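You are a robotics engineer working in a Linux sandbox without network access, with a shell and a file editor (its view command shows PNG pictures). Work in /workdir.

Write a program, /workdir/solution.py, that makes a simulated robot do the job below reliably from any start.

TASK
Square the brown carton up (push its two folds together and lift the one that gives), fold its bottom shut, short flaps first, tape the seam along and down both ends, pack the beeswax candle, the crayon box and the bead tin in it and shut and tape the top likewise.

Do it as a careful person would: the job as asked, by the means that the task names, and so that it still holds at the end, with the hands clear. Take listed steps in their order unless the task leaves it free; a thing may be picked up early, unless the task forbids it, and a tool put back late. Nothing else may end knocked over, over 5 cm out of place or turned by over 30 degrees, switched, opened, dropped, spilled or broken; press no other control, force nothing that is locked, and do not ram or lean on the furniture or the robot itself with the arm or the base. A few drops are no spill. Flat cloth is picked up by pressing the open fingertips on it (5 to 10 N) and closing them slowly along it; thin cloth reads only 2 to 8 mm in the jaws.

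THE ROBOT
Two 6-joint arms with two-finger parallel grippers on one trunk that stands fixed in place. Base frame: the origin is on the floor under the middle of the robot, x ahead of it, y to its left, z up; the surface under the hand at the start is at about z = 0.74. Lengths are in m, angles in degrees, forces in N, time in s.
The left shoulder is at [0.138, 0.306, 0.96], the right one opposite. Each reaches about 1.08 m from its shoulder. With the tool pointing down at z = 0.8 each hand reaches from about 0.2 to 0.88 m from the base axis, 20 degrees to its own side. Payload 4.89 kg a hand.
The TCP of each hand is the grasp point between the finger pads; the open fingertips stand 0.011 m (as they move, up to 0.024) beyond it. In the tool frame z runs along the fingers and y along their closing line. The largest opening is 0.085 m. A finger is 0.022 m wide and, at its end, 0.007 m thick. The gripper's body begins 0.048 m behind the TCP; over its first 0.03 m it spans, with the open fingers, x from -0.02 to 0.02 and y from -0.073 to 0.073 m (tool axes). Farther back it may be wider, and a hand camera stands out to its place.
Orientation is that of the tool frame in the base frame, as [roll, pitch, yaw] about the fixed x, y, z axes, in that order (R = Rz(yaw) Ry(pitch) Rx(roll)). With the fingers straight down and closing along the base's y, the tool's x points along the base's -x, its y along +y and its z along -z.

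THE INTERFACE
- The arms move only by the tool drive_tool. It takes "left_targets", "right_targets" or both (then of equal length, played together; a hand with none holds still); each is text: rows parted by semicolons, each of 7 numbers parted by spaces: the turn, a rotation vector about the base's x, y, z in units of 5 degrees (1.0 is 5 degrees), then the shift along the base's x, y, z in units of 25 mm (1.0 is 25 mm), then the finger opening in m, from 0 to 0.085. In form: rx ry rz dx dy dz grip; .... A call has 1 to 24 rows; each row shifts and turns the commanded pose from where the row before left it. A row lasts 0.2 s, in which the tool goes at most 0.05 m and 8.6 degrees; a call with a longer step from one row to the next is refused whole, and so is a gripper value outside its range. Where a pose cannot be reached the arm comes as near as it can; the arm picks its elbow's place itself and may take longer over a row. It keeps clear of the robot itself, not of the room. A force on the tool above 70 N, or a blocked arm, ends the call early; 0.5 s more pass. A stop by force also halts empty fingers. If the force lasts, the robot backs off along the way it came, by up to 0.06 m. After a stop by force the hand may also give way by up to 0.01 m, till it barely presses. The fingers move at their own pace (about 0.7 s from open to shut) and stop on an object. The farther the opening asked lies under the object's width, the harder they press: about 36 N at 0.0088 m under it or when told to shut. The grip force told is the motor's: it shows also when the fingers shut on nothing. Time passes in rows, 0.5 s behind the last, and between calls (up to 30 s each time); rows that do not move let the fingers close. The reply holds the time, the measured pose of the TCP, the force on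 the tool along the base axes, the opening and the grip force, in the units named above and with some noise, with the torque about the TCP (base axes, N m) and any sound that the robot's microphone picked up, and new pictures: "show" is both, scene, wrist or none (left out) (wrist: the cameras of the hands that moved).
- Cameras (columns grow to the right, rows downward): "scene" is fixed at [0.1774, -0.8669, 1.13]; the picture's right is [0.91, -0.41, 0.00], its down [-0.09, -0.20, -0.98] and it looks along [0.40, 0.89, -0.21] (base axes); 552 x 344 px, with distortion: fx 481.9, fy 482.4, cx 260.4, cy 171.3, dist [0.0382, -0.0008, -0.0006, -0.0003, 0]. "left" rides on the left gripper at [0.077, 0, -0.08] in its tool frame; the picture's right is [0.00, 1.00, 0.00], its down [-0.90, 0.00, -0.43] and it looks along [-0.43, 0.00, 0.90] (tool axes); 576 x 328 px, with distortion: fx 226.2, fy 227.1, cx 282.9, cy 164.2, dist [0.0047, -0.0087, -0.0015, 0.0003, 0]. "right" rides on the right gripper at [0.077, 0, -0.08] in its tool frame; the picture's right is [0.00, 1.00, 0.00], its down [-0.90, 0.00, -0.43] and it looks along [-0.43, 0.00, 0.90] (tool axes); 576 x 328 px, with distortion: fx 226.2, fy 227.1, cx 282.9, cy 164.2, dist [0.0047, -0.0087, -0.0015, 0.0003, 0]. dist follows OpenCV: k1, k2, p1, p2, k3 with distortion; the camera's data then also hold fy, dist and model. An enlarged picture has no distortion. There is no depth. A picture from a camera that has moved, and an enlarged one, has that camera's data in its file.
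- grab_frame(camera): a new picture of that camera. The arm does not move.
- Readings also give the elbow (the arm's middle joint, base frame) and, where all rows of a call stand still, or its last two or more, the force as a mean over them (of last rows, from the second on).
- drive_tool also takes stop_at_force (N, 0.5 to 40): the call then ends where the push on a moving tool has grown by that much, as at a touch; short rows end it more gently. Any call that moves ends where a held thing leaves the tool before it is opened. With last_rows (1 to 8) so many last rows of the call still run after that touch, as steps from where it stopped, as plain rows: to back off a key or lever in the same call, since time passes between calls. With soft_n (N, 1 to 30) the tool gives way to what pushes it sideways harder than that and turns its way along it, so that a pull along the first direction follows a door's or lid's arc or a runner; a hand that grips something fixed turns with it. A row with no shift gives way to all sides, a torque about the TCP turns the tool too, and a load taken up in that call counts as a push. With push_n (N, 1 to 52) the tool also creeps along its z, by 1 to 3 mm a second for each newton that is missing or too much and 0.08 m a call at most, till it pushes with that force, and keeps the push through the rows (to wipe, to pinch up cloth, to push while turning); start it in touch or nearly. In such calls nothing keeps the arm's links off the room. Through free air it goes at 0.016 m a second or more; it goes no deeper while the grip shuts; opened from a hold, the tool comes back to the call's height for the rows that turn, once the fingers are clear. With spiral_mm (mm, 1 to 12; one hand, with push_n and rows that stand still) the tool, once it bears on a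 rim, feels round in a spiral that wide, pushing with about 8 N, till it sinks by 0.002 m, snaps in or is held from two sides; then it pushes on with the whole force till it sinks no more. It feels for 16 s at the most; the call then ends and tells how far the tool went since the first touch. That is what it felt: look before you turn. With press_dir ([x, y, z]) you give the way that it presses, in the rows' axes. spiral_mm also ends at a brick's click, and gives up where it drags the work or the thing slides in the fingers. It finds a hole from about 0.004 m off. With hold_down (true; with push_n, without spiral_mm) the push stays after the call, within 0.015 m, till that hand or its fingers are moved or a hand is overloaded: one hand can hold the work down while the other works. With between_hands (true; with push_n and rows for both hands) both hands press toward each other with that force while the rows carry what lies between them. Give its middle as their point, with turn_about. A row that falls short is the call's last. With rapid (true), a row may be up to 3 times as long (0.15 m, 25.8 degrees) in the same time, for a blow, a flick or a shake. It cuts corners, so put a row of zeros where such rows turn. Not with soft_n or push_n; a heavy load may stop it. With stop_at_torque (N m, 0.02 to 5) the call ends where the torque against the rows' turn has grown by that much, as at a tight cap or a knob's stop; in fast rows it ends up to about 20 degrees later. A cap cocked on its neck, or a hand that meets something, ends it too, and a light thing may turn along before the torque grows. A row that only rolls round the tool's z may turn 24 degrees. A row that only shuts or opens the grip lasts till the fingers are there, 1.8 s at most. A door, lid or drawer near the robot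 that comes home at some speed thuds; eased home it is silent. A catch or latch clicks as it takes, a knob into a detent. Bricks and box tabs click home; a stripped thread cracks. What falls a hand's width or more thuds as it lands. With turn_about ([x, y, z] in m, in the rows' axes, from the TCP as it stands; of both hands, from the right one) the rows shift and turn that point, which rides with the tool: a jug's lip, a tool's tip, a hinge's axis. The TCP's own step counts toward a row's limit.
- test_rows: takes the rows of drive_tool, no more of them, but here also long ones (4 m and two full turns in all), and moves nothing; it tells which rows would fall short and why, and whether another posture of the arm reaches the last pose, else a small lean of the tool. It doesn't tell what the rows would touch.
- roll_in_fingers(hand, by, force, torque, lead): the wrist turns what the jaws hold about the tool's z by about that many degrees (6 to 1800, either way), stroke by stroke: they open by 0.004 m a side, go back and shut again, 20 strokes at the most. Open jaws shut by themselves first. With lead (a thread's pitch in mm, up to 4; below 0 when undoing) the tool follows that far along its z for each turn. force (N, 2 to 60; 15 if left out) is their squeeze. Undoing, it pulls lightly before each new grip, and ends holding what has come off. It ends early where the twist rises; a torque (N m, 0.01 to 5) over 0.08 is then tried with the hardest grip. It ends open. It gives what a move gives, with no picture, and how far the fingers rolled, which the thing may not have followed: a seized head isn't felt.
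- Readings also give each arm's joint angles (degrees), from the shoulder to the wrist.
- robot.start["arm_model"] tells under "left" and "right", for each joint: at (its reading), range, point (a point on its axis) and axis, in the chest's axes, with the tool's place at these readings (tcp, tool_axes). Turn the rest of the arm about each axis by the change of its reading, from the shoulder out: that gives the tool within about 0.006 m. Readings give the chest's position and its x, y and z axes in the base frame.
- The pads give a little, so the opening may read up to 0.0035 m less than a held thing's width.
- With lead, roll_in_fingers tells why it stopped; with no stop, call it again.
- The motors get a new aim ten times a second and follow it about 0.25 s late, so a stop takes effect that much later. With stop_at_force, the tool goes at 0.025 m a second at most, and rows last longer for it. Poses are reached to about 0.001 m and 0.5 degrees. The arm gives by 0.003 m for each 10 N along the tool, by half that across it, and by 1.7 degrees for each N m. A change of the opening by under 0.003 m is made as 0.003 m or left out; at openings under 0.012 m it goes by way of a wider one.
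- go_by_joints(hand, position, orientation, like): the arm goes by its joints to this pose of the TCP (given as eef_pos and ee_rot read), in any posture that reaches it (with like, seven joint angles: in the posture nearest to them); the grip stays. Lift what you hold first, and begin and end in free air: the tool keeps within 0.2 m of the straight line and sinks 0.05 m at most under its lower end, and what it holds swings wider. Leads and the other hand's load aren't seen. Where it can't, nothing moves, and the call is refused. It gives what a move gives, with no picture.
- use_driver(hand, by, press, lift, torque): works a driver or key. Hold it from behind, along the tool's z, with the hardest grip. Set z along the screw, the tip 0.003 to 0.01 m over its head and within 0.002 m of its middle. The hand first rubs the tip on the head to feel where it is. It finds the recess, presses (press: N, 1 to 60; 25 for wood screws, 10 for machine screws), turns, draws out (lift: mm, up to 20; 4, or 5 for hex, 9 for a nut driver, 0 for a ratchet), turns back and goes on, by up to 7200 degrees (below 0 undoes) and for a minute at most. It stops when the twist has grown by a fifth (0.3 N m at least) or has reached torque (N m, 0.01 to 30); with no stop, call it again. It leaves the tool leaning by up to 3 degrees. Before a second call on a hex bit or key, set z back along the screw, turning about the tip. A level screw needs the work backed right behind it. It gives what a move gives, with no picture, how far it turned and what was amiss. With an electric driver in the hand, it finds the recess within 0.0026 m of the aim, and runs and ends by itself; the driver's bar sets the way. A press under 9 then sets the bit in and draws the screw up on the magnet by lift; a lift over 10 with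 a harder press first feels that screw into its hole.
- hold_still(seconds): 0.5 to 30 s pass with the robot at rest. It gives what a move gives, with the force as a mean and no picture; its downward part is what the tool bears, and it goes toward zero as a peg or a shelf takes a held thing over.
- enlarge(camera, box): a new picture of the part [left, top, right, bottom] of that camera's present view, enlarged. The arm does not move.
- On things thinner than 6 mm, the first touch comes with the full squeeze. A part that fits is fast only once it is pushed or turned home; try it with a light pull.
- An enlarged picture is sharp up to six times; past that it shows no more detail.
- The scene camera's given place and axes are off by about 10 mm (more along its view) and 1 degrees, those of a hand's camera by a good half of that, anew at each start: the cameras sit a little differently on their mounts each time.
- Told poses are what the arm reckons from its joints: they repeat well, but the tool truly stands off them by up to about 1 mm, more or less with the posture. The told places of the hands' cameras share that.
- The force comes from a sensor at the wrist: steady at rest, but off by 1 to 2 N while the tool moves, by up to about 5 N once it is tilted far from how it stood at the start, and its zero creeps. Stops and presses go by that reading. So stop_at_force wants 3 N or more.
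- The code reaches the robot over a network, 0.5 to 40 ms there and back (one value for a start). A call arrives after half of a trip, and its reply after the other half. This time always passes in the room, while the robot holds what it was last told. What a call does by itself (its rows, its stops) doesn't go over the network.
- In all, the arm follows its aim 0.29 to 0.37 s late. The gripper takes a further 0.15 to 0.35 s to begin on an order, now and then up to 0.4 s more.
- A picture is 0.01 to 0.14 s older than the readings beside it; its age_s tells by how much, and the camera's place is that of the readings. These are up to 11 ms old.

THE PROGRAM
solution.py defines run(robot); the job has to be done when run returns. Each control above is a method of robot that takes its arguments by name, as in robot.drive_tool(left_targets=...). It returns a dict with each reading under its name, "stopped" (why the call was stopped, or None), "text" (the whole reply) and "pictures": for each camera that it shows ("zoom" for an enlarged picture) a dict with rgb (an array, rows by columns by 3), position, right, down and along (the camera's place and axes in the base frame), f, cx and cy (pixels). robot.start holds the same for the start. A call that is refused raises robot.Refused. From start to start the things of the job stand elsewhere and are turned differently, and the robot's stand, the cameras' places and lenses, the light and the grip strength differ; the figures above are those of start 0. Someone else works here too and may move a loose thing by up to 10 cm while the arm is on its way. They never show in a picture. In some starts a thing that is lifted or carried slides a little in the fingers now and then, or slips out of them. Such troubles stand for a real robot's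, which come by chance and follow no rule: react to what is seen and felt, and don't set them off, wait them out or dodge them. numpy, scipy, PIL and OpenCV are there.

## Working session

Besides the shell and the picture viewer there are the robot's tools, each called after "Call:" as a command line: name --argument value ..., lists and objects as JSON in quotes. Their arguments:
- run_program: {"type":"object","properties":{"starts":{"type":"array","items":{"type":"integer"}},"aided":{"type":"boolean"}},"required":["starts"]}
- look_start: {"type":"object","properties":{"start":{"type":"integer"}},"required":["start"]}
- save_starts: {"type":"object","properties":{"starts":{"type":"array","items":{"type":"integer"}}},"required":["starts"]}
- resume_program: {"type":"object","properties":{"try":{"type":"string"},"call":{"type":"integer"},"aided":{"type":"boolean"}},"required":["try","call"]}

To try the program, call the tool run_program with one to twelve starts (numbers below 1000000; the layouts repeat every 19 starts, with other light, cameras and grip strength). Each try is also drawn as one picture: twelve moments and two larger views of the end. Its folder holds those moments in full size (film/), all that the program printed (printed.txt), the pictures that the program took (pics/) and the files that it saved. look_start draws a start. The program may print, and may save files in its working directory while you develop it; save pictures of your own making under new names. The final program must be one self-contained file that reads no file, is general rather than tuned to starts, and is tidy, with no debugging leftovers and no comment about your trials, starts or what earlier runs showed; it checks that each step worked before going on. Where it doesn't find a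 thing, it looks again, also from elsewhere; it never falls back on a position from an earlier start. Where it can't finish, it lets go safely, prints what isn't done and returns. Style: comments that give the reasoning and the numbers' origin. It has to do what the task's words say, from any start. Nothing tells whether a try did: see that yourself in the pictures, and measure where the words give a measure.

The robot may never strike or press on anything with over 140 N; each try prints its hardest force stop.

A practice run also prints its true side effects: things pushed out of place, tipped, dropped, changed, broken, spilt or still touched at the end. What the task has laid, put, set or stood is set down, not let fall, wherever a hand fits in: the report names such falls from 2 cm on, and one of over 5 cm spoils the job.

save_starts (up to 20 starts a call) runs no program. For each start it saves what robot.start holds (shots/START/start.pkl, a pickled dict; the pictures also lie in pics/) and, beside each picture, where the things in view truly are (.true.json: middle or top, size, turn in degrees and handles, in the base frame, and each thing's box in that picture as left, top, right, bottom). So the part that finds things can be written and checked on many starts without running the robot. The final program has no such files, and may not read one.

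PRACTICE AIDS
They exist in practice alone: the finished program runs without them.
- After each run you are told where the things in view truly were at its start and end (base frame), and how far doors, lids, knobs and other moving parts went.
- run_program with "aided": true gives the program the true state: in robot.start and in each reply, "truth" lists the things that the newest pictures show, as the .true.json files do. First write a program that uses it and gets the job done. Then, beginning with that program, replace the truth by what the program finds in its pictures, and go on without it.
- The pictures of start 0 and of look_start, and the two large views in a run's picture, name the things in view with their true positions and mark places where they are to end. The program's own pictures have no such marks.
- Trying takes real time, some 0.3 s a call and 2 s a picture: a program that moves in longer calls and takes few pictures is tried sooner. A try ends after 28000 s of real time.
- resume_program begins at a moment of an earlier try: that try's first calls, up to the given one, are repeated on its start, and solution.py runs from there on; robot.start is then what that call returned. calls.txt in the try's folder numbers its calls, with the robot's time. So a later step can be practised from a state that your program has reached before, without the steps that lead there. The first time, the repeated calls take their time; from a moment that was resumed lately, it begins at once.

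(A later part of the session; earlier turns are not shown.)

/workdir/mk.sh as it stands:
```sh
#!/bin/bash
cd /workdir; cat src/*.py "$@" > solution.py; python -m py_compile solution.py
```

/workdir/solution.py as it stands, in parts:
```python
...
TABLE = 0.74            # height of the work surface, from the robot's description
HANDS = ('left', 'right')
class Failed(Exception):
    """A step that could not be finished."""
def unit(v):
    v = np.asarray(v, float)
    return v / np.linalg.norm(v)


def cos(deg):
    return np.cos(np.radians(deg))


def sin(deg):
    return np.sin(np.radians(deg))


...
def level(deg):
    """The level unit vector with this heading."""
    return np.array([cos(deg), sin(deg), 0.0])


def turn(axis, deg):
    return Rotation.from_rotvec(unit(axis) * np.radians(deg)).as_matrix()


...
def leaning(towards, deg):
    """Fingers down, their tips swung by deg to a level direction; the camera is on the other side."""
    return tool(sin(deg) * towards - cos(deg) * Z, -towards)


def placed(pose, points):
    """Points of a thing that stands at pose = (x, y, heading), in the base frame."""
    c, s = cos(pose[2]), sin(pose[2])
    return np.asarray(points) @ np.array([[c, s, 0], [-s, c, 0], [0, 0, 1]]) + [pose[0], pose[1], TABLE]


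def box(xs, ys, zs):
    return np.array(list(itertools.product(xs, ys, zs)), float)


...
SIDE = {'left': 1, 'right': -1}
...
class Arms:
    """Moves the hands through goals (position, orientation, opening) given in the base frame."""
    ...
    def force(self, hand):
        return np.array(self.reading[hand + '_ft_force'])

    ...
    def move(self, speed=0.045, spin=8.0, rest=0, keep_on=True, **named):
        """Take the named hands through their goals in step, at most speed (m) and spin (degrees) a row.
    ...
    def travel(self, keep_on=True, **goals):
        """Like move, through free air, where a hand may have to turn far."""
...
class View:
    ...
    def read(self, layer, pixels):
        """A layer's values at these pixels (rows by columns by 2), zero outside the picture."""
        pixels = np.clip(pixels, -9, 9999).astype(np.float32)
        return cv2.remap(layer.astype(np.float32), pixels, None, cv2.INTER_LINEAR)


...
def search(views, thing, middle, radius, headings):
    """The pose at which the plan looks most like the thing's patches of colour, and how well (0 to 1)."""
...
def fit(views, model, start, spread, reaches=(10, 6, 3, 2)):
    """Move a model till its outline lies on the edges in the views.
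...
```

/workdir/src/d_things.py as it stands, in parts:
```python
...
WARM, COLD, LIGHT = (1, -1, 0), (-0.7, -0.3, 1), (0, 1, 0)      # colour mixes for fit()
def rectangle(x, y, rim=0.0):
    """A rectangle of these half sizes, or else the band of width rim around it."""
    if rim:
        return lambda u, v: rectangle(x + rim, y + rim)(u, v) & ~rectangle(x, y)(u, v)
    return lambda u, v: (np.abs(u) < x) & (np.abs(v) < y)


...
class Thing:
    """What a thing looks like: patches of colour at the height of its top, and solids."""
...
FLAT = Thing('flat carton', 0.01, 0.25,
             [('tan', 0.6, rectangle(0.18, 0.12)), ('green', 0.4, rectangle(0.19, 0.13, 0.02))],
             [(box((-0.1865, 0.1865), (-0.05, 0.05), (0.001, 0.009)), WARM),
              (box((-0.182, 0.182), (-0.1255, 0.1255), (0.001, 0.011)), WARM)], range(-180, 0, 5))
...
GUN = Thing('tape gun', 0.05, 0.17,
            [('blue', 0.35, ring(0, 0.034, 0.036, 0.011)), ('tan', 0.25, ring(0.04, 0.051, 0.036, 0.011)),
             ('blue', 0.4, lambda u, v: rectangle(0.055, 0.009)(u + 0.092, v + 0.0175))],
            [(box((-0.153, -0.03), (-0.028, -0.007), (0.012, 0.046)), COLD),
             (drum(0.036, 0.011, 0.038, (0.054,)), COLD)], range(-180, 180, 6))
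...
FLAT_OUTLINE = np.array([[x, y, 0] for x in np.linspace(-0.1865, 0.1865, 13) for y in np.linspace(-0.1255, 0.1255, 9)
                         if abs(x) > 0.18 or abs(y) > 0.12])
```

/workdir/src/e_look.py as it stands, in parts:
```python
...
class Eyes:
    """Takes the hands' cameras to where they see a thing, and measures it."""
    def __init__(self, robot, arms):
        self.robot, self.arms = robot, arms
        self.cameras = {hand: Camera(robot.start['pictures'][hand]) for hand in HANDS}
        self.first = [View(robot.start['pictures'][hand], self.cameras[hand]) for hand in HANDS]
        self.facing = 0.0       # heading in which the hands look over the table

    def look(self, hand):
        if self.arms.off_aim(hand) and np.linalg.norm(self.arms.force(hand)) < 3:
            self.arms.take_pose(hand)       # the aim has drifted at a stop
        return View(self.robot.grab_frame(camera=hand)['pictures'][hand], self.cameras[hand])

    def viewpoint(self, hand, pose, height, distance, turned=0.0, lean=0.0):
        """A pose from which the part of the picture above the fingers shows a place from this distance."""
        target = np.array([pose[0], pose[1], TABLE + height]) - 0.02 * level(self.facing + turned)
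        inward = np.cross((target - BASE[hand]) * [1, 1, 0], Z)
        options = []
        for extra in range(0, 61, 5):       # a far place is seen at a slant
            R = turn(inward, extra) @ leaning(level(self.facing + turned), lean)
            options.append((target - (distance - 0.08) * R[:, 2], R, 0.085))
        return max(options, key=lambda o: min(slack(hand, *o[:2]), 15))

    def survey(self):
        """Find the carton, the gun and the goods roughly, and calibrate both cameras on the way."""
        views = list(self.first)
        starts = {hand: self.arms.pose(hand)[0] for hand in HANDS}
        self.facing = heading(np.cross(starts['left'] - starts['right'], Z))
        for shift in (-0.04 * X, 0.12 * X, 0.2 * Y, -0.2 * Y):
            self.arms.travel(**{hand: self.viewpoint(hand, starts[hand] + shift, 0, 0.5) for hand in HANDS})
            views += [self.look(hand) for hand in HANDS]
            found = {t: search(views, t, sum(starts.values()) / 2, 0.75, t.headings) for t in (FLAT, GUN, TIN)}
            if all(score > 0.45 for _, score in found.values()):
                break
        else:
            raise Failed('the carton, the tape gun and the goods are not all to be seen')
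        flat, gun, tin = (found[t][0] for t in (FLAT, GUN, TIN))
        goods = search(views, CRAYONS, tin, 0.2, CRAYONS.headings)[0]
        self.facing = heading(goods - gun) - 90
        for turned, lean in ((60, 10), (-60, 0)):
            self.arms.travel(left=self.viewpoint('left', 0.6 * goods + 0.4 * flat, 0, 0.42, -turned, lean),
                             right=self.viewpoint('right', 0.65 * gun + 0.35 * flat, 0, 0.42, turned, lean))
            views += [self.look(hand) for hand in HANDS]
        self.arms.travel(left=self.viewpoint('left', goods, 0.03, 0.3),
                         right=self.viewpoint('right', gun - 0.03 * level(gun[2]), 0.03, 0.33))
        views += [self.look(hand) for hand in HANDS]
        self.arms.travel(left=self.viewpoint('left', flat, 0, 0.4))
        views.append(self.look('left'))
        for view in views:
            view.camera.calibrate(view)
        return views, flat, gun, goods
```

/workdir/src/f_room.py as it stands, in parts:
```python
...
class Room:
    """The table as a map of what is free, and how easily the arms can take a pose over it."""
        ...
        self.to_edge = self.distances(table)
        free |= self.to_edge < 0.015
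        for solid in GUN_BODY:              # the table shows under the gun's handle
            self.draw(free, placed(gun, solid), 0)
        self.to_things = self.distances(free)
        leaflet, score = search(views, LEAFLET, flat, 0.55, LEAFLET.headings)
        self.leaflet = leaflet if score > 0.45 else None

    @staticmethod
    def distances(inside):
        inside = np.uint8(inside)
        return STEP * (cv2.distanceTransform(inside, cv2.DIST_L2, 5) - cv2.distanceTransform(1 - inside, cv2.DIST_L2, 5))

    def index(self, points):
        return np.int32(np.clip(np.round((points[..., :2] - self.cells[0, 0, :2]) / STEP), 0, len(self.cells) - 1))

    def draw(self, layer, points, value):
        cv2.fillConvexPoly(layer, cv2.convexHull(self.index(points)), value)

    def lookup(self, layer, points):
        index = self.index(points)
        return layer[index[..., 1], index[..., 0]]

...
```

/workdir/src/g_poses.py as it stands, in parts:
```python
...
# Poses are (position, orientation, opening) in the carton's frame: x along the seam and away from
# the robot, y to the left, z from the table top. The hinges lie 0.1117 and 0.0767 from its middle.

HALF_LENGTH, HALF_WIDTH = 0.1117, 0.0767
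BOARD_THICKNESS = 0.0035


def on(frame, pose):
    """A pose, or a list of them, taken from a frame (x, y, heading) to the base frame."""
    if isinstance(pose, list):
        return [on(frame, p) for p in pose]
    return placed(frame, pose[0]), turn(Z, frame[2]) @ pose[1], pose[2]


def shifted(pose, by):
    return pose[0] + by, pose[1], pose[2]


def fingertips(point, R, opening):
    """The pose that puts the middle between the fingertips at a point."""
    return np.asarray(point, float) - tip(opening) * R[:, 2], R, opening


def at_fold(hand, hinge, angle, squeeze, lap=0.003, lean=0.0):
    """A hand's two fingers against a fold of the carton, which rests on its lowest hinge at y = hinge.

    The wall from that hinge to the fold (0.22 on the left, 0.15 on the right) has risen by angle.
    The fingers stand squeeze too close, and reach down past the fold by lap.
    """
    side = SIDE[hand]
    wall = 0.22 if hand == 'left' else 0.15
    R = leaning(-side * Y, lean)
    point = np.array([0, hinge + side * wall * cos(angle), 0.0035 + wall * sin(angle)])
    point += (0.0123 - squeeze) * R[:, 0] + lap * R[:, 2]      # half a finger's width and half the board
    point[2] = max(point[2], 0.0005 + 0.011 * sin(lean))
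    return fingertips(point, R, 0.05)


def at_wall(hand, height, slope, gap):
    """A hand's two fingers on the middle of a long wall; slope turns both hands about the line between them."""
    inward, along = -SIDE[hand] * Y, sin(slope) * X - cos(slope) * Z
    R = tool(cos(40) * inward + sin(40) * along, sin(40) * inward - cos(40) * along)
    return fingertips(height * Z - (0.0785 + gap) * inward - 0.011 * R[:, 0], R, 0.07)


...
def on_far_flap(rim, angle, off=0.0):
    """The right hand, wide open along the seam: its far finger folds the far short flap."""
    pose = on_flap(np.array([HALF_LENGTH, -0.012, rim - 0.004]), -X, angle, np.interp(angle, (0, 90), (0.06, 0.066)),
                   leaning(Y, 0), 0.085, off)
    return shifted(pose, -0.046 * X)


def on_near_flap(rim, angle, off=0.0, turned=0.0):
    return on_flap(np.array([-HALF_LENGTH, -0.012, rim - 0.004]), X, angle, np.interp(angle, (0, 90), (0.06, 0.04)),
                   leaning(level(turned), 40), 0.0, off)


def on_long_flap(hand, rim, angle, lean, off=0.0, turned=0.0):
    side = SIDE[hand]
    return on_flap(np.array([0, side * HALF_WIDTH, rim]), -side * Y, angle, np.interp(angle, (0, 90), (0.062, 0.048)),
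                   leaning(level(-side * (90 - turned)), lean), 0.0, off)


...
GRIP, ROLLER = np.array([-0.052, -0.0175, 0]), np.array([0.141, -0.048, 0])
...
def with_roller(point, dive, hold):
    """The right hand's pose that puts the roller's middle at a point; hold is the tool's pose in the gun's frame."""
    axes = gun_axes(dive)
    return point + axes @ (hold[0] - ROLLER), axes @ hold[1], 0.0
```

View /workdir/m.png

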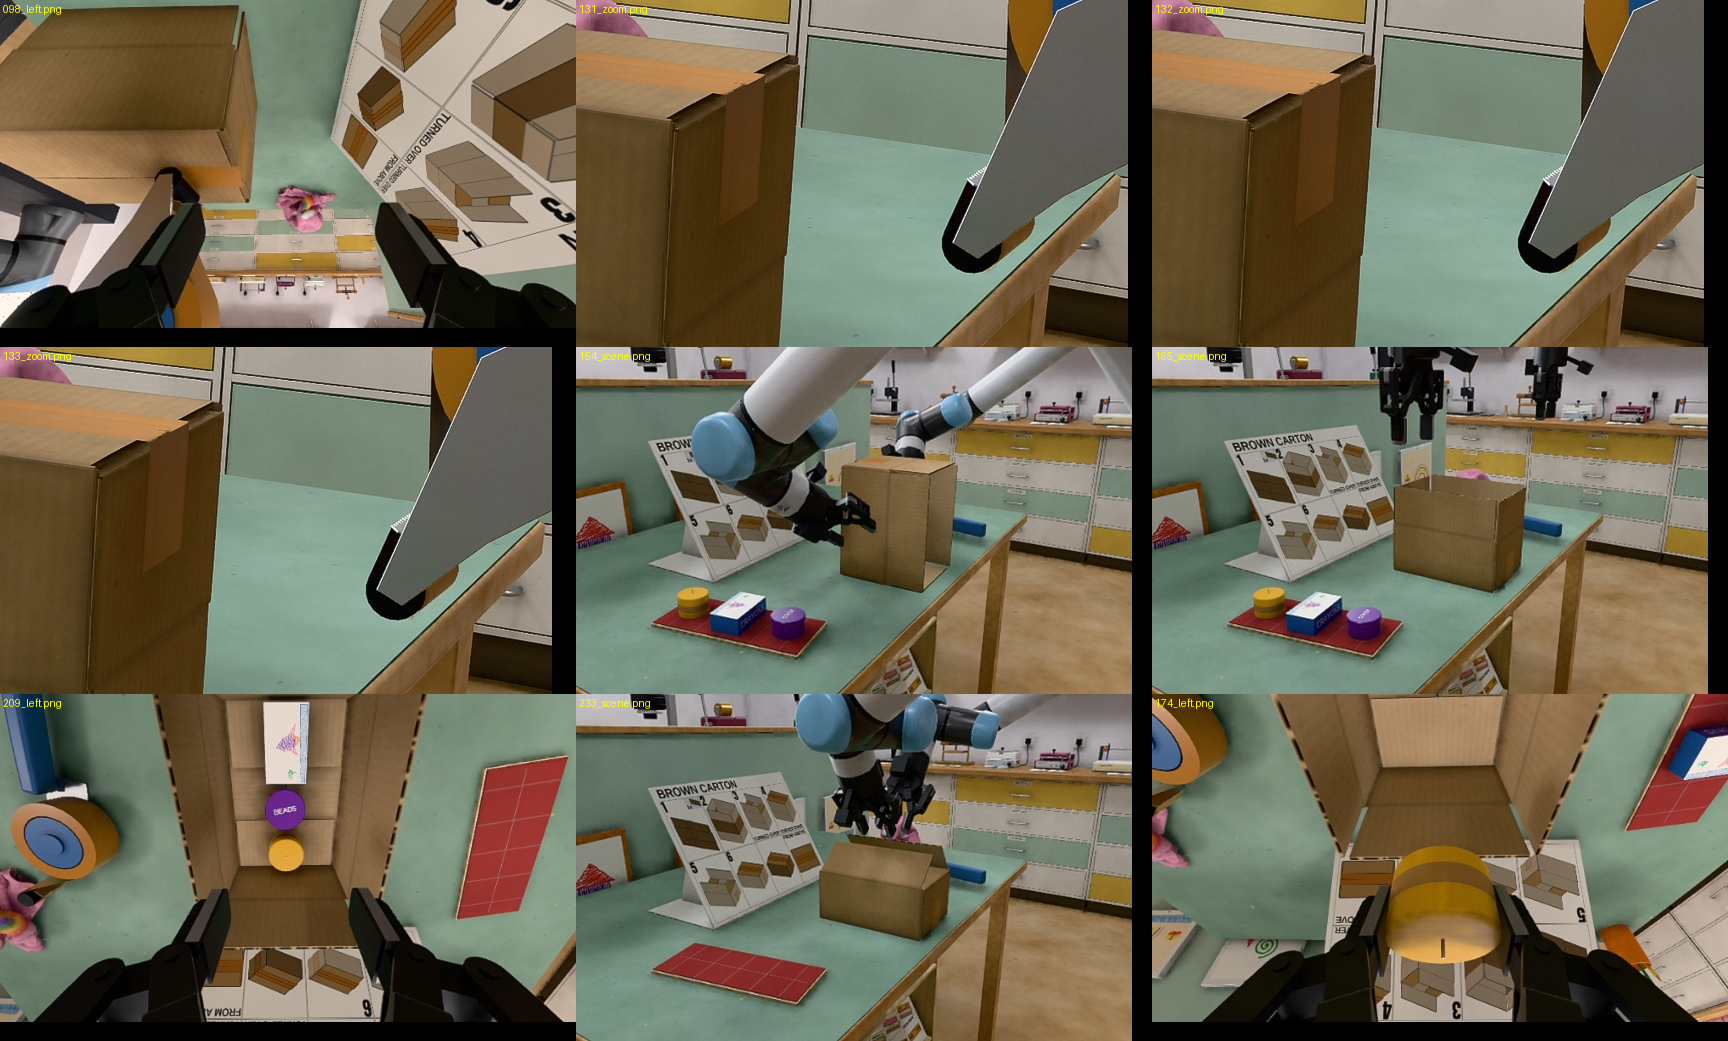

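```bash
cd /workdir && python - <<'EOF'
s=open('src/g_poses.py').read()
s=s.replace('''HALF_LENGTH, HALF_WIDTH = 0.1117, 0.0767
BOARD_THICKNESS = 0.0035


''','''
''').replace(" The hinges lie 0.1117 and 0.0767 from its middle.","")
a=s.index('def at_fold'); b=s.index('def at_wall')
s=s[:a]+'''def at_fold(hand, angle, squeeze, lap=0.003, lean=0.0):
    """A hand's two fingers against a fold of the carton, which rests on its lowest hinge at y = 0.

    The wall from that hinge to the fold (0.22 on the left, 0.15 on the right) has risen by angle.
    The fingers stand squeeze too close, and reach down past the fold by lap.
    """
    side = SIDE[hand]
    wall = 0.22 if hand == 'left' else 0.15
    R = leaning(-side * Y, lean)
    point = np.array([0, side * wall * cos(angle), 0.0035 + wall * sin(angle)])
    point += (0.0123 - squeeze) * R[:, 0] + lap * R[:, 2]      # half a finger's width and half the board
    if angle > 45:                          # a steep wall meets the leaning fingers' tips before their sides
        point += side * Y * max(lap, 0) * sin(max(lean + angle - 90, 0))
    point[2] = max(point[2], 0.0005 + 0.011 * sin(lean))
    return fingertips(point, R, 0.05)


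'''+s[b:]
open('src/g_poses.py','w').write(s)

s=open('src/d_things.py').read()
s+='''

# The carton: its flaps hinge 0.1117 and 0.0767 from its middle and are 0.075 long. The long flaps'
# hinges (the rim) lie 0.101 apart, the short flaps' 4 mm inside that at either end.
HALF_LENGTH, HALF_WIDTH = 0.1117, 0.0767
RIM = {'bottom': 0.177, 'top': 0.103}       # its height when that end is up
FOOT = box((-0.114, 0, 0.114), (-0.0785, 0.0785), (0,))


def standing(end):
    """Model of the carton with this end up: pose, skew, and the left, right, near and far flaps' angles."""
    def model(numbers):
        solids = [box((-0.114, 0.114), (-0.0785, 0.0785), (0.002, RIM[end]))]
        for inward, angle in zip((-Y, Y, X, -X), numbers[4:]):
            out, half, drop = (HALF_WIDTH, 0.107, 0) if inward[1] else (HALF_LENGTH, 0.072, 0.004)
            axes = [np.cross(Z, inward), sin(angle) * inward + cos(angle) * Z, sin(angle) * Z - cos(angle) * inward]
            solids.append(box((-half, half), (0, 0.075), (-0.0015, 0.002)) @ axes + (RIM[end] - drop) * Z - out * inward)
        return [(placed(numbers, s + s[:, 1:2] * sin(numbers[3]) * X), WARM) for s in solids]
    return model


def lying(far):
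    """Model of the carton on a short wall, reaching from 0.126 before its walls' middle to far behind it."""
    def model(numbers):
        solid = box((-0.126, far), (-0.0785, 0.0785), (0.001, 0.226))
        return [(placed(numbers, solid + (solid[:, 2:] - 0.1135) * sin(numbers[3]) * Y), WARM)]
    return model


def section(near, far, height):
    """What a level cut through the squared carton looks like."""
    def shape(rim):
        return lambda u, v: rectangle((far - near) / 2, 0.0785, rim)(u - (far + near) / 2, v)
    return Thing('carton', height, 0.18, [('tan', 0.7, shape(0)), ('tan', -0.3, shape(0.025))], [])
'''
open('src/d_things.py','w').write(s)

s=open('src/e_look.py').read()
s=s.replace('''        self.facing = 0.0       # heading in which the hands look over the table
''','')
s=s.replace('''    def viewpoint(self, hand, pose, height, distance, turned=0.0, lean=0.0):
        """A pose from which the part of the picture above the fingers shows a place from this distance."""
        target = np.array([pose[0], pose[1], TABLE + height]) - 0.02 * level(self.facing + turned)
''','''    @staticmethod
    def viewpoint(hand, pose, height, distance, facing, lean=0.0):
        """A pose from which the part of the picture above the fingers shows a place from this distance."""
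        target = np.array([pose[0], pose[1], TABLE + height]) - 0.02 * level(facing)
''').replace("leaning(level(self.facing + turned), lean)","leaning(level(facing), lean)").replace("self.facing","facing")
s=s.replace("starts[hand] + shift, 0, 0.5)","starts[hand] + shift, 0, 0.5, facing)").replace("0.42, -turned, lean)","0.42, facing - turned, lean)").replace("0.42, turned, lean)","0.42, facing + turned, lean)")
s=s.replace("goods, 0.03, 0.3)","goods, 0.03, 0.3, facing)").replace("0.03, 0.33))","0.03, 0.33, facing))").replace("flat, 0, 0.4))","flat, 0, 0.4, facing))")
s=s.replace('''        return views, flat, gun, goods
''','''        return views, fit(views, FLAT.model, flat, (0.02, 0.02, 8))[0], fit(views, GUN.model, gun, (0.02, 0.02, 8))[0], goods

    def look_from_both_sides(self, frame, height, distance):
        self.arms.travel(**{hand: self.viewpoint(hand, frame, height, distance, frame[2] - 55 * side, 22)
                            for hand, side in SIDE.items()})
        return [self.look(hand) for hand in HANDS]
''')
open('src/e_look.py','w').write(s)
EOF
cat > src/h_strokes.py <<'EOF'


# ---------------------------------------------------------------- the strokes of each step
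# A stroke is (speed in m a row, poses of the left hand, poses of the right hand); a hand with no
# poses holds still. Each step has a few variants, so that an arm near its limits can take another.

def pairs(speed, poses):
    return speed, [left for left, _ in poses], [right for _, right in poses]


def folds(left, right, squeeze, lap=0.003, leans=(0, 0)):
    return at_fold('left', left, squeeze, lap, leans[0]), at_fold('right', right, squeeze, lap, leans[1])


def squaring(lean):
    """From the right angle on: past it, and down on the short wall, with the carton's middle at y = 0.

    The creases spring back by 47 degrees, so the walls are bent on to their stop at about 137.
    """
    def stroke(*rows):
        return pairs(0.01, [[shifted(pose, 0.075 * Y) for pose in folds(left, right, squeeze, lap, leans)]
                            for left, right, squeeze, lap, *leans in rows])
    return [stroke((45, 45, 0.002, 0.01, 0, 0), (55, 55, 0.002, 0.01, 4, 2), (64, 64, 0.002, 0.01, 8, 6),
                   (68.5, 68.5, 0.002, 0.01, 13, 11)),
            stroke((60, 60, 0.002, 0.01, 6, 6), (50, 48, 0.002, 0.01, 0, 6), (60, 36, 0.002, 0.01, lean / 3, 10),
                   (70, 24, 0.002, 0.01, 0.6 * lean, 18), (80, 12, 0.002, 0.01, lean, 26),
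                   (86, 5, 0.001, 0.01, lean, 30), (90, 0, 0, 0.01, lean, 32)),
            stroke((90, 0, -0.02, 0, lean, 32), (90, 0, -0.03, -0.07, lean, 32))]


def walls(height, slope, gap):
    return [at_wall(hand, height, slope, gap) for hand in HANDS]


def rolling(before, after, slope):
    """Clamp the carton by its long walls and turn its near side up; before and after are its middle's heights.

    3 mm too close on either side is about 10 N. It is carried 12 mm above where its lowest edge would touch.
    """
    return [pairs(0.045, [walls(before + 0.1, slope, 0.05), walls(before, slope, 0.025)]),
            pairs(0.006, [walls(before, slope, -0.003)]),
            pairs(0.015, [walls(before * cos(a) + after * sin(a) + 0.012, slope - a, -0.003) for a in np.arange(0, 91, 7.5)]),
            pairs(0.004, [walls(after, slope - 90, -0.003)]),
            pairs(0.006, [walls(after, slope - 90, 0.025)]),
            pairs(0.045, [walls(after + 0.15, slope - 90, 0.05)])]


def creasing(rim, variant):
    """Fold the short flaps, then the long ones over them.

    Both short flaps are pushed at once, as one alone would skew the carton. They spring back half way,
    so the right hand's open fingers hold both down till the left long flap lies over them.
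    """
    near_turn, left_turn, right_turn = variant

    def near(angle, off=0.0):
        return on_near_flap(rim, angle, off, near_turn)

    def left(angle, lean, off=0.0):
        return on_long_flap('left', rim, angle, lean, off, left_turn)

    def right(angle, off=0.0):
        return on_long_flap('right', rim, angle, 35, off, right_turn)

    back = -near(105)[1][:, 2]
    return [(0.045, [shifted(near(0, 0.03), 0.05 * Z), near(0, 0.015)],
             [shifted(on_far_flap(rim, 0, 0.015), 0.05 * Z), on_far_flap(rim, 0, 0.015)]),
            pairs(0.012, [(near(a), on_far_flap(rim, b)) for a, b in (
                (0, 0), (12, 12), (27, 25), (48, 40), (66, 52), (82, 64), (94, 76), (102, 88), (105, 98))]),
            (0.02, [shifted(near(105), 0.03 * back), shifted(near(105), 0.12 * back)], []),
            (0.045, [(np.array([-0.17, 0.15, rim + 0.08]), leaning(unit(X - Y), 50), 0.0),
                     shifted(left(0, 55, 0.02), 0.02 * Z), left(0, 55, 0.02)], []),
            (0.01, [left(a, 55) for a in (0, 10, 20, 35, 55)], []),
            (0.03, [], [shifted(on_far_flap(rim, 98), 0.11 * Z), shifted(right(0, 0.02), 0.06 * Z), right(0, 0.02)]),
            (0.012, [left(70, 48), left(82, 42), left(90, 35), left(90, 35, -0.002)], []),
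            (0.012, [], [right(a) for a in (0, 10, 20, 35, 55, 70, 82, 90)]),
            (0.015, [left(90, 35, 0.09)], [right(90, 0.09)])]


def ends(strokes):
    """Both hands' poses at the start and at the end of each stroke."""
    ways = {hand: [] for hand in HANDS}
    for k, (_, *poses) in enumerate(strokes):
        for hand, way in zip(HANDS, poses):
            way = way or ways[hand][-1:]
            ways[hand] += [way[0], way[-1]] if k == 0 else [way[-1]]
    return ways


SLOPES = (45, 60, 30, 75)
CREASINGS = ((0, 0, 0), (-35, 30, 0), (0, 0, 30), (-35, 30, 30))
EOF
cat > src/i_job.py <<'EOF'


# ---------------------------------------------------------------- the job

class Job:
    def __init__(self, robot):
        self.arms = Arms(robot)
        self.eyes = Eyes(robot, self.arms)

    # -- moving in the carton's frame

    def easiest(self, frame, variants, ways):
        """The first variant of a step that the arms take with ease, or else the easiest."""
        return max(variants, key=lambda variant: min(self.room.ease(frame, **ways(variant))[0], 1))

    def play(self, frame, strokes, rest=0):
        for speed, *poses in strokes:
            self.arms.move(speed, rest=rest, **{hand: on(frame, way) for hand, way in zip(HANDS, poses) if way})

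    def come_to(self, frame, stroke):
        """Take both hands through free air to where a stroke begins."""
        self.arms.travel(**{hand: on(frame, way[0]) for hand, way in zip(HANDS, stroke[1:]) if way})

    def pushes(self, idle, directions):
        return {hand: (idle[hand] - self.arms.force(hand)) @ direction for hand, direction in directions.items()}

    def press_down(self, goals, force, speed=0.006):
        """Lower the hands, which stand at rest, to these goals and on till each bears on with that force."""
        idle, depths = {hand: self.arms.force(hand) for hand in goals}, dict.fromkeys(goals, 0.0003 * force)
        for _ in range(5):
            self.arms.move(speed, rest=2, **{hand: shifted(goal, -depths[hand] * Z) for hand, goal in goals.items()})
            pushes = self.pushes(idle, dict.fromkeys(goals, -Z))
            log('press', pushes, depths)
            if all(abs(push - force) < 0.25 * force for push in pushes.values()):
                return True
            for hand, push in pushes.items():
                depths[hand] += np.clip(0.0004 * (force - push), -0.004, 0.004)     # the arm gives 0.3 mm a newton
        return False

    # -- choosing the place to work

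    def choose_site(self):
        """The carton's place and heading at which the hardest of all steps is easiest."""
        sites = np.array([[self.flat[0] + x, self.flat[1] + y, angle] for x in np.arange(-0.2, 0.21, 0.01)
                          for y in np.arange(-0.2, 0.21, 0.02) for angle in range(-50, 31, 10)])
        feet = np.array([placed(site, FOOT) for site in sites])
        sites = sites[(self.room.lookup(self.room.to_edge, feet).min(axis=1) > 0.01) & (self.room.gaps(feet).min(axis=1) > 0.03)]
        steps = [[taping_ends(rim, part, v, USUAL_HOLD) for v in variants] for rim in RIM.values() for part, variants in enumerate(TAPINGS)]
        steps += [[ends(rolling(*heights, slope)) for slope in SLOPES] for heights in ((0.1135, 0.0555), (0.12, 0.12))]
        steps += [[ends(squaring(lean)) for lean in (0, 30)]]
        steps += [[ends(creasing(rim, variant)) for variant in CREASINGS] for rim in RIM.values()]
        ease = np.full(len(sites), 1.4)
        for variants in steps:
            ease = np.minimum(ease, np.max([self.room.ease(sites, **ways) for ways in variants], axis=0))
            keep = ease >= min(0.4, ease.max() - 0.6)
            sites, ease = sites[keep], ease[keep]
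        log('site ease', ease.max(), len(sites))
        return sites[np.argmax(ease - np.abs(sites[:, 2]) / 100)]

    # -- squaring

    def find_flat(self):
        views = self.eyes.look_from_both_sides(self.flat + [0, 0, 90], 0, 0.42)
        pose, score = search(views, FLAT, self.flat, 0.2, self.flat[2] + np.arange(-45, 46, 5))
        pose, confirmed, _ = fit(views, FLAT.model, pose, (0.02, 0.02, 8))
        log('flat', pose, score, confirmed)
        if confirmed < 0.4:
            raise Failed('the flat carton is not to be seen')
        self.flat = pose

    def place_for_flat(self):
        """Where the flat carton has to lie so that the fingers get at both folds; at best, where it is."""
        here = self.flat + [0, 0, 90]
        frames = np.array([here] + [[self.site[0] + x, self.site[1] + y, self.site[2] + angle]
                                    for x in np.arange(-0.08, 0.121, 0.01) for y in np.arange(-0.12, 0.121, 0.005)
                                    for angle in range(-30, 31, 5)])
        outline_ = FLAT_OUTLINE @ turn(Z, 90)
        turns = Rotation.from_euler('z', frames[:, 2:], degrees=True).as_matrix()

        def gaps(share):
            between_ = here + share * (frames - here)
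            turns = Rotation.from_euler('z', between_[:, 2:], degrees=True).as_matrix()
            points = np.einsum('fij,nj->fni', turns, outline_) + (between_ * [1, 1, 0] + TABLE * Z)[:, None]
            return self.room.gaps(points).min(axis=1), self.room.lookup(self.room.to_edge, points).min(axis=1)

        (first, _), (third, _), (most, _), (last, edge) = map(gaps, (0, 0.33, 0.66, 1))
        keep = (np.min([third, most, last], axis=0) >= min(first[0], 0.005) - 0.001) & (edge > -0.05)
        keep[0] = True
        frames = frames[keep]
        poses = [[shifted(pose, -0.035 * Y) for pose in folds(angle, 0, -0.004)] for angle in (0, 25)]
        ease = self.room.ease(frames, left=[p[0] for p in poses], right=[p[1] for p in poses])
        if ease[0] > 0.5 and abs(here[2] - self.site[2]) <= 30:
            log('flat is fine', ease[0])
            return None
        far = np.linalg.norm((frames - self.site) * [1, 1, 0.002], axis=1) + np.linalg.norm((frames - here) * [1, 1, 0.002], axis=1)
        best = np.argmax(np.minimum(ease, 1.2) - 2 * far)
        log('drag', here, frames[best], ease[0], ease[best])
        return frames[best] if best and ease[best] > ease[0] + 0.2 or abs(here[2] - self.site[2]) > 35 else None

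    def drag(self, goal):
        """Slide the flat carton with a shut hand pressed on either half of it."""
        here = self.flat + [0, 0, 90]

        def hands(variant, height=0.0075):                              # two boards thick
            x, y, lean = variant
            return {hand: fingertips([x, y * side, height], leaning(level(-55 * side), lean), 0.0) for hand, side in SIDE.items()}

        variant = max(itertools.product((0, -0.04), (0.14, 0.11), (15, 45)), key=lambda v: min(
            1, *self.room.ease([here, goal], **{hand: [pose] for hand, pose in hands(v).items()})))
        self.arms.travel(**{hand: on(here, pose) for hand, pose in hands(variant, 0.1).items()})
        self.arms.move(rest=2, **{hand: on(here, pose) for hand, pose in hands(variant, 0.025).items()})
        if self.press_down({hand: on(here, pose) for hand, pose in hands(variant).items()}, 6):
            heights = {hand: self.arms.aim[hand][0][2] for hand in HANDS}
            ways = {hand: [on(here + (goal - here) * k / 8, pose) for k in range(1, 9)] for hand, pose in hands(variant).items()}
            self.arms.move(0.008, 2, **{hand: [shifted(p, (heights[hand] - p[0][2]) * Z) for p in way] for hand, way in ways.items()})
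            log('dragged', [self.arms.force(h) for h in HANDS])
            self.flat = goal - [0, 0, 90]
        self.arms.move(0.02, **{hand: shifted(self.arms.aim[hand], 0.1 * Z) for hand in HANDS})

    def square(self):
        for _ in range(3):
            self.find_flat()
            goal = self.place_for_flat()
            if goal is None:
                break
            self.drag(goal)
        else:
            self.find_flat()
        # The hinge between the two lower walls lies 0.035 right of the middle; it ends 0.075 left of the site.
        start = self.flat + [0, 0, 90] + 0.035 * level(self.flat[2])
        end = self.site + 0.075 * level(self.site[2] + 90)
        down = pairs(0.04, [[shifted(p, rise * Z) for p in folds(0, 0, -0.007)] for rise in (0.12, 0.02)])
        self.come_to(start, down)
        self.play(start, [down, pairs(0.01, [folds(0, 0, -0.007)])], rest=2)
        idle = {hand: self.arms.force(hand) for hand in HANDS}
        inward = {hand: -side * level(start[2] + 90) for hand, side in SIDE.items()}
        self.play(start, [pairs(0.004, [folds(0, 0, 0.0085)])], rest=2)
        log('squeeze', self.pushes(idle, inward))
        self.play(start, [pairs(0.01, [folds(angle, 0, squeeze) for angle, squeeze in (
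            (1, 0.0085), (2, 0.0085), (3, 0.0085), (4, 0.008), (6, 0.008), (10, 0.007), (15, 0.006), (20, 0.005))])], rest=2)
        log('lifted', self.pushes(idle, inward))
        rows = [on(start + (end - start) * share, list(folds(*row))) for share, *row in (
            (0, 25, 5, 0.004), (0.1, 27, 15, 0.003, 0.005), (0.3, 29.5, 24, 0.0025, 0.007), (0.5, 32, 32, 0.002, 0.008),
            (0.7, 35, 35, 0.002, 0.009), (0.9, 38, 38, 0.002, 0.01), (1, 45, 45, 0.002, 0.01))]
        self.arms.move(0.012, left=[row[0] for row in rows], right=[row[1] for row in rows])
        self.play(self.site, squaring(self.easiest(self.site, (0, 30), lambda lean: ends(squaring(lean)))))
        self.carton = self.site

    # -- the squared carton

    def find_carton(self, model, cut, numbers, spread):
        """Measure the carton where it is expected, or near there; returns the model's other numbers."""
        views = self.eyes.look_from_both_sides(self.carton, cut.top, 0.44)
        rough, score = search(views, cut, self.carton, 0.15, self.carton[2] + np.arange(-40, 41, 5))
        fits = [fit(views, model, [*pose, *numbers], [0.015, 0.015, 5, *spread]) for pose in (self.carton, rough)]
        found, confirmed, doubt = max(fits, key=lambda f: f[1])
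        log('carton', found, 'rough', rough, round(score, 2), [round(f[1], 2) for f in fits], doubt)
        if confirmed < 0.3:
            raise Failed('the carton does not stand as it should')
        self.carton = found[:3]
        return found[3:]

    def roll_over(self, before, after):
        def ways(slope):
            return ends(rolling(before, after, slope))
        slope = max(SLOPES, key=lambda slope: min(1, *self.room.ease([self.carton, self.site], **ways(slope))))
        come, squeeze, roll, *leave = rolling(before, after, slope)
        self.come_to(self.carton, come)
        self.play(self.carton, [come], rest=2)
        idle = {hand: self.arms.force(hand) for hand in HANDS}
        self.play(self.carton, [squeeze], rest=2)
        log('clamp', slope, self.pushes(idle, {hand: -side * level(self.carton[2] + 90) for hand, side in SIDE.items()}))
        frames = np.linspace(self.carton, self.site, len(roll[1]))
        self.arms.move(roll[0], **{hand: list(map(on, frames, way)) for hand, way in zip(HANDS, roll[1:])})
        self.play(self.site, leave)
        self.carton = self.site

    def crease(self, end):
        strokes = creasing(RIM[end], self.easiest(self.carton, CREASINGS, lambda v: ends(creasing(RIM[end], v))))
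        self.come_to(self.carton, strokes[0])
        self.play(self.carton, strokes)

    def do(self):
        views, self.flat, self.gun, self.goods = self.eyes.survey()
        self.room = Room(views, self.flat, self.gun)
        self.site = self.choose_site()
        log('site', self.site)
        self.square()
        self.find_carton(lying(0.126), section(-0.126, 0.126, 0.15), [0], [3])
        self.roll_over(0.1135, 0.126)
        self.find_carton(standing('bottom'), section(-0.114, 0.114, 0.15), [0, 0, 0, 0, 0], [3, 5, 5, 5, 5])
        self.crease('bottom')
        self.find_carton(standing('bottom'), section(-0.114, 0.114, 0.15), [0, 45, 45, 87, 87], [3, 10, 10, 5, 5])
EOF
cat >> src/h_strokes.py <<'EOF'

USUAL_HOLD = GRIP, leaning(X, 41)
TAPINGS = (list(itertools.product((100, 90), (40, 60))), list(itertools.product((25, 38), (-90, -60))))


def taping_ends(rim, part, variant, hold):
    top = rim + 0.0045
    if part == 0:
        dive, lean = variant
        left = fingertips([-0.08, 0, top], leaning(X, lean), 0.07)
        places = (0.135, -0.055, dive), (0.12, 0, 85), (0.05, 0.012, 60)
    else:
        dive, towards = variant
        left = fingertips([0.05 if towards == -90 else 0.02, 0.058, top], leaning(level(towards), 45), 0.0)
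        places = (-0.02, 0.012, 50), (-0.12, 0.012, dive), (-0.128, -0.055, dive)
    load = [(*(np.array(c) - hold[0]) @ hold[1], r) for c, r in (((0.036, 0.011, 0), 0.053), ((-0.14, -0.0175, 0), 0.02))]
    return dict(left=[left] * 3, right=[with_roller(np.array([x, 0, top + z]), a, hold) for x, z, a in places], load=load)
EOF
cat > dev/hook.py <<'EOF'

# ---- development hooks
import pickle,time,traceback
np.set_printoptions(precision=4,suppress=True,linewidth=200)
class Spy:
    def __init__(s,robot): s.r=robot; s.start=robot.start; s.Refused=robot.Refused; s.pics=[]; s.truth={}; s.n=0; s.nd=0; s.t=0; s.new={}; s.note(robot.start,'start')
    def note(s,r,name):
        t=r.get('truth')
        if t:
            if isinstance(t,dict): t=t.get('things',t)
            for k in t: s.truth[k['name']]=k; s.new[k['name']]=k
        for c,p in r.get('pictures',{}).items():
            if c!='scene': s.pics.append(dict(p,cam=c,n=s.n,tag=name,truth={k['name']:k for k in t or []},reading={k:v for k,v in r.items() if 'eef' in k or 'ee_rot' in k}))
        s.t=r.get('time_s',s.t)
        for l in r['text'].split('\n'):
            if l.startswith('heard') or 'out of reach' in l: print('   ',s.nd,l[:200])
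        if r.get('stopped'): print('   ',s.nd,r['stopped'][:80])
    def __getattr__(s,name):
        def f(**kw):
            r=getattr(s.r,name)(**kw); s.n+=1; s.nd+=name not in('grab_frame','enlarge','test_rows'); s.note(r,name); return r
        return f
    def dump(s,job):
        d={k:v for k,v in job.__dict__.items() if k not in('arms','eyes','room')}
        pickle.dump(dict(pics=s.pics,truth=s.truth,job=d,room=getattr(job,'room',job).__dict__ if hasattr(job,'room') else None,cams={h:(c.error,c.gains) for h,c in job.eyes.cameras.items()}),open('survey.pkl','wb'))
def carton_truth(T):
    o=''
    for k,v in sorted(T.items()):
        if 'now' in v and 'carton' in k: o+=f"{k[13:].replace(' flap','').replace(' bottom','B').replace(' top','T').replace(' wall','W')}={v['now']:.0f} "
    c=T.get('brown carton')
    if c: o+=f"c={c['centre']} yaw={c['yaw']} tilt={c.get('tilt')}"
    return o
def log(*a):
    f=lambda x: {k:np.round(v,4).tolist() for k,v in x.items()} if isinstance(x,dict) else round(float(x),4) if isinstance(x,(float,np.floating)) else x
    print(f'[{SPY.nd} t={SPY.t:.0f}]',*map(f,a),flush=True)
    if SPY.new and a[0] in('carton','flat'): print('      true:',carton_truth(SPY.new)); SPY.new={}
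def run(robot):
    global SPY
    SPY=Spy(robot); job=Job(SPY)
    try: main(job)
    except Exception: print(traceback.format_exc()[-900:])
    finally: SPY.dump(job)
def main(job): job.do()
EOF
./mk.sh dev/hook.py && cat > dev/t_site.py <<'EOF'
import sys; sys.path.insert(0,'.')
import solution as S, pickle, time, numpy as np
RO=pickle.load(open('dev/rooms.pkl','rb'))
S.log=lambda *a: print('   ',*a)
for L in map(int,sys.argv[1:]) if sys.argv[1:] else range(19):
    j=S.Job.__new__(S.Job); j.room=S.Room.__new__(S.Room); j.room.__dict__.update(RO[L][0]); j.flat=RO[L][1]['flat carton']
    t=time.time(); j.site=j.choose_site(); print(L,j.site,'%.0fs'%(time.time()-t)); t=time.time(); j.place_for_flat()
EOF
python dev/t_site.py
```

```text
    site ease 1.1546583662452696 50
0 [0.645  0.0905 0.    ] 1s
    flat is fine 0.9316336165172192
    site ease 1.4 179
1 [0.5763 0.1226 0.    ] 2s
    flat is fine 2.2468611509302954
    site ease 1.4 178
2 [  0.5832   0.0447 -10.    ] 2s
    drag [ 0.6732  0.0247 22.6979] [ 0.6332  0.0347 10.    ] -0.3173499661692795 1.1999999552965164
    site ease 1.4 244
3 [0.5714 0.099  0.    ] 3s
    flat is fine 2.2468611509302954
    site ease 1.4 96
4 [0.6286 0.0573 0.    ] 2s
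    flat is fine 0.9316336165172192
    site ease 1.4 47
5 [  0.6485   0.0551 -20.    ] 3s
    drag [ 0.6885  0.0351 23.8077] [0.6685 0.0451 0.    ] 0.9316336165172192 1.6945353671220804
    site ease 0.9805879126226181 37
6 [0.5545 0.1503 0.    ] 1s
    flat is fine 2.23333333333333
    site ease 1.4 257
7 [0.5758 0.0842 0.    ] 4s
    flat is fine 1.3105004629652923
    site ease 0.7730025758216473 12
8 [ 0.6351 -0.364   0.    ] 1s
    drag [  0.5751  -0.424  -43.9271] [  0.6151  -0.384  -15.    ] -2.1276792650111895 1.8267115468406832
    site ease 1.0230785143989427 29
9 [0.6694 0.056  0.    ] 2s
    flat is fine 1.5677367809932414
    site ease 0.9166992927804835 43
10 [0.6246 0.062  0.    ] 2s
    drag [0.6446 0.022  0.2742] [0.6246 0.062  0.    ] -0.566666666666666 1.5697299066952075
    site ease 1.4 132
11 [0.5752 0.1164 0.    ] 2s
    flat is fine 0.8666665673255921
    site ease 1.4 81
12 [0.534  0.0527 0.    ] 2s
    drag [ 0.574  -0.0073 16.8519] [0.534  0.0527 0.    ] -1.4666666517655056 1.8894196294449124
    site ease 1.3812998125985056 44
13 [ 0.7371 -0.0893  0.    ] 2s
    drag [  0.7471  -0.1493 -33.281 ] [  0.7371  -0.1093 -10.    ] 0.8656331717967988 2.02209312363957
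    site ease 1.4 124
14 [0.6226 0.0797 0.    ] 2s
    flat is fine 1.598966501156489
    site ease 1.3611168059629635 54
15 [  0.5925   0.0906 -10.    ] 2s
    drag [0.6125 0.0106 4.7283] [ 0.7025  0.0456 20.    ] -1.7999999776482583 0.9979332556327184
    site ease 1.3398139039620847 104
16 [0.5664 0.1693 0.    ] 3s
    flat is fine 2.4050450619654136
    site ease 1.4 60
17 [  0.6295   0.1175 -10.    ] 1s
    flat is fine 2.3443649863599325
    site ease 1.4 146
18 [  0.5988   0.105  -10.    ] 3s
    drag [ 0.7188  0.045  32.7673] [ 0.7188  0.045  32.7673] 2.2982178687182833 2.2982178687182833
```

```bash
cd /workdir && python - <<'EOF'
s=open('src/i_job.py').read()
s=s.replace('''        sites = sites[(self.room.lookup(self.room.to_edge, feet).min(axis=1) > 0.01) & (self.room.gaps(feet).min(axis=1) > 0.03)]
''','''        ease = np.minimum(self.room.lookup(self.room.to_edge, feet) / 0.02, self.room.gaps(feet) / 0.03).min(axis=1)
        sites, ease = sites[ease > 0.45], np.minimum(ease[ease > 0.45], 1.6)
''').replace('''        ease = np.full(len(sites), 1.4)
''','').replace("np.abs(sites[:, 2]) / 100","np.abs(sites[:, 2]) / 50")
s=s.replace('''        if ease[0] > 0.5 and abs(here[2] - self.site[2]) <= 30:
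            log('flat is fine', ease[0])
            return None
''','''        ease[0] -= max(abs(here[2] - self.site[2]) - 25, 0) / 5       # in the air it is turned by 30 degrees at most
        if ease[0] > 0.5:
            log('flat is fine', ease[0])
            return None
''').replace("return frames[best] if best and ease[best] > ease[0] + 0.2 or abs(here[2] - self.site[2]) > 35 else None","return frames[best] if ease[best] > ease[0] + 0.2 else None")
s=s.replace("for angle in range(-30, 31, 5)])","for angle in range(-25, 26, 5)])").replace('''        turns = Rotation.from_euler('z', frames[:, 2:], degrees=True).as_matrix()

        def gaps''','''
        def gaps''')
open('src/i_job.py','w').write(s)
EOF
./mk.sh dev/hook.py; python dev/t_site.py 0 6 8 10 15 18
```

```text
    site ease 1.1546583662452696 51
0 [0.645  0.0905 0.    ] 1s
    flat is fine 0.9316336165172192
    site ease 0.9805879126226181 41
6 [0.5545 0.1503 0.    ] 2s
    flat is fine 2.23333333333333
    site ease 0.7208933080521547 18
8 [ 0.6351 -0.364   0.    ] 1s
    drag [  0.5751  -0.424  -43.9271] [  0.6151  -0.384  -15.    ] -5.9130912908194 1.8267115468406832
    site ease 0.9003473650559622 57
10 [0.6246 0.062  0.    ] 2s
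    drag [0.6446 0.022  0.2742] [0.6246 0.062  0.    ] -0.566666666666666 1.5697299066952075
    site ease 1.3611168059629635 63
15 [  0.5925   0.0906 -10.    ] 3s
    drag [0.6125 0.0106 4.7283] [0.5225 0.0206 0.    ] -1.7999999776482583 0.5610375322046531
    site ease 1.4758286910231249 167
18 [  0.6388   0.105  -10.    ] 4s
    drag [ 0.7188  0.045  32.7673] [ 0.6988  0.08   15.    ] -1.2552423312827532 1.3105004629652923
```

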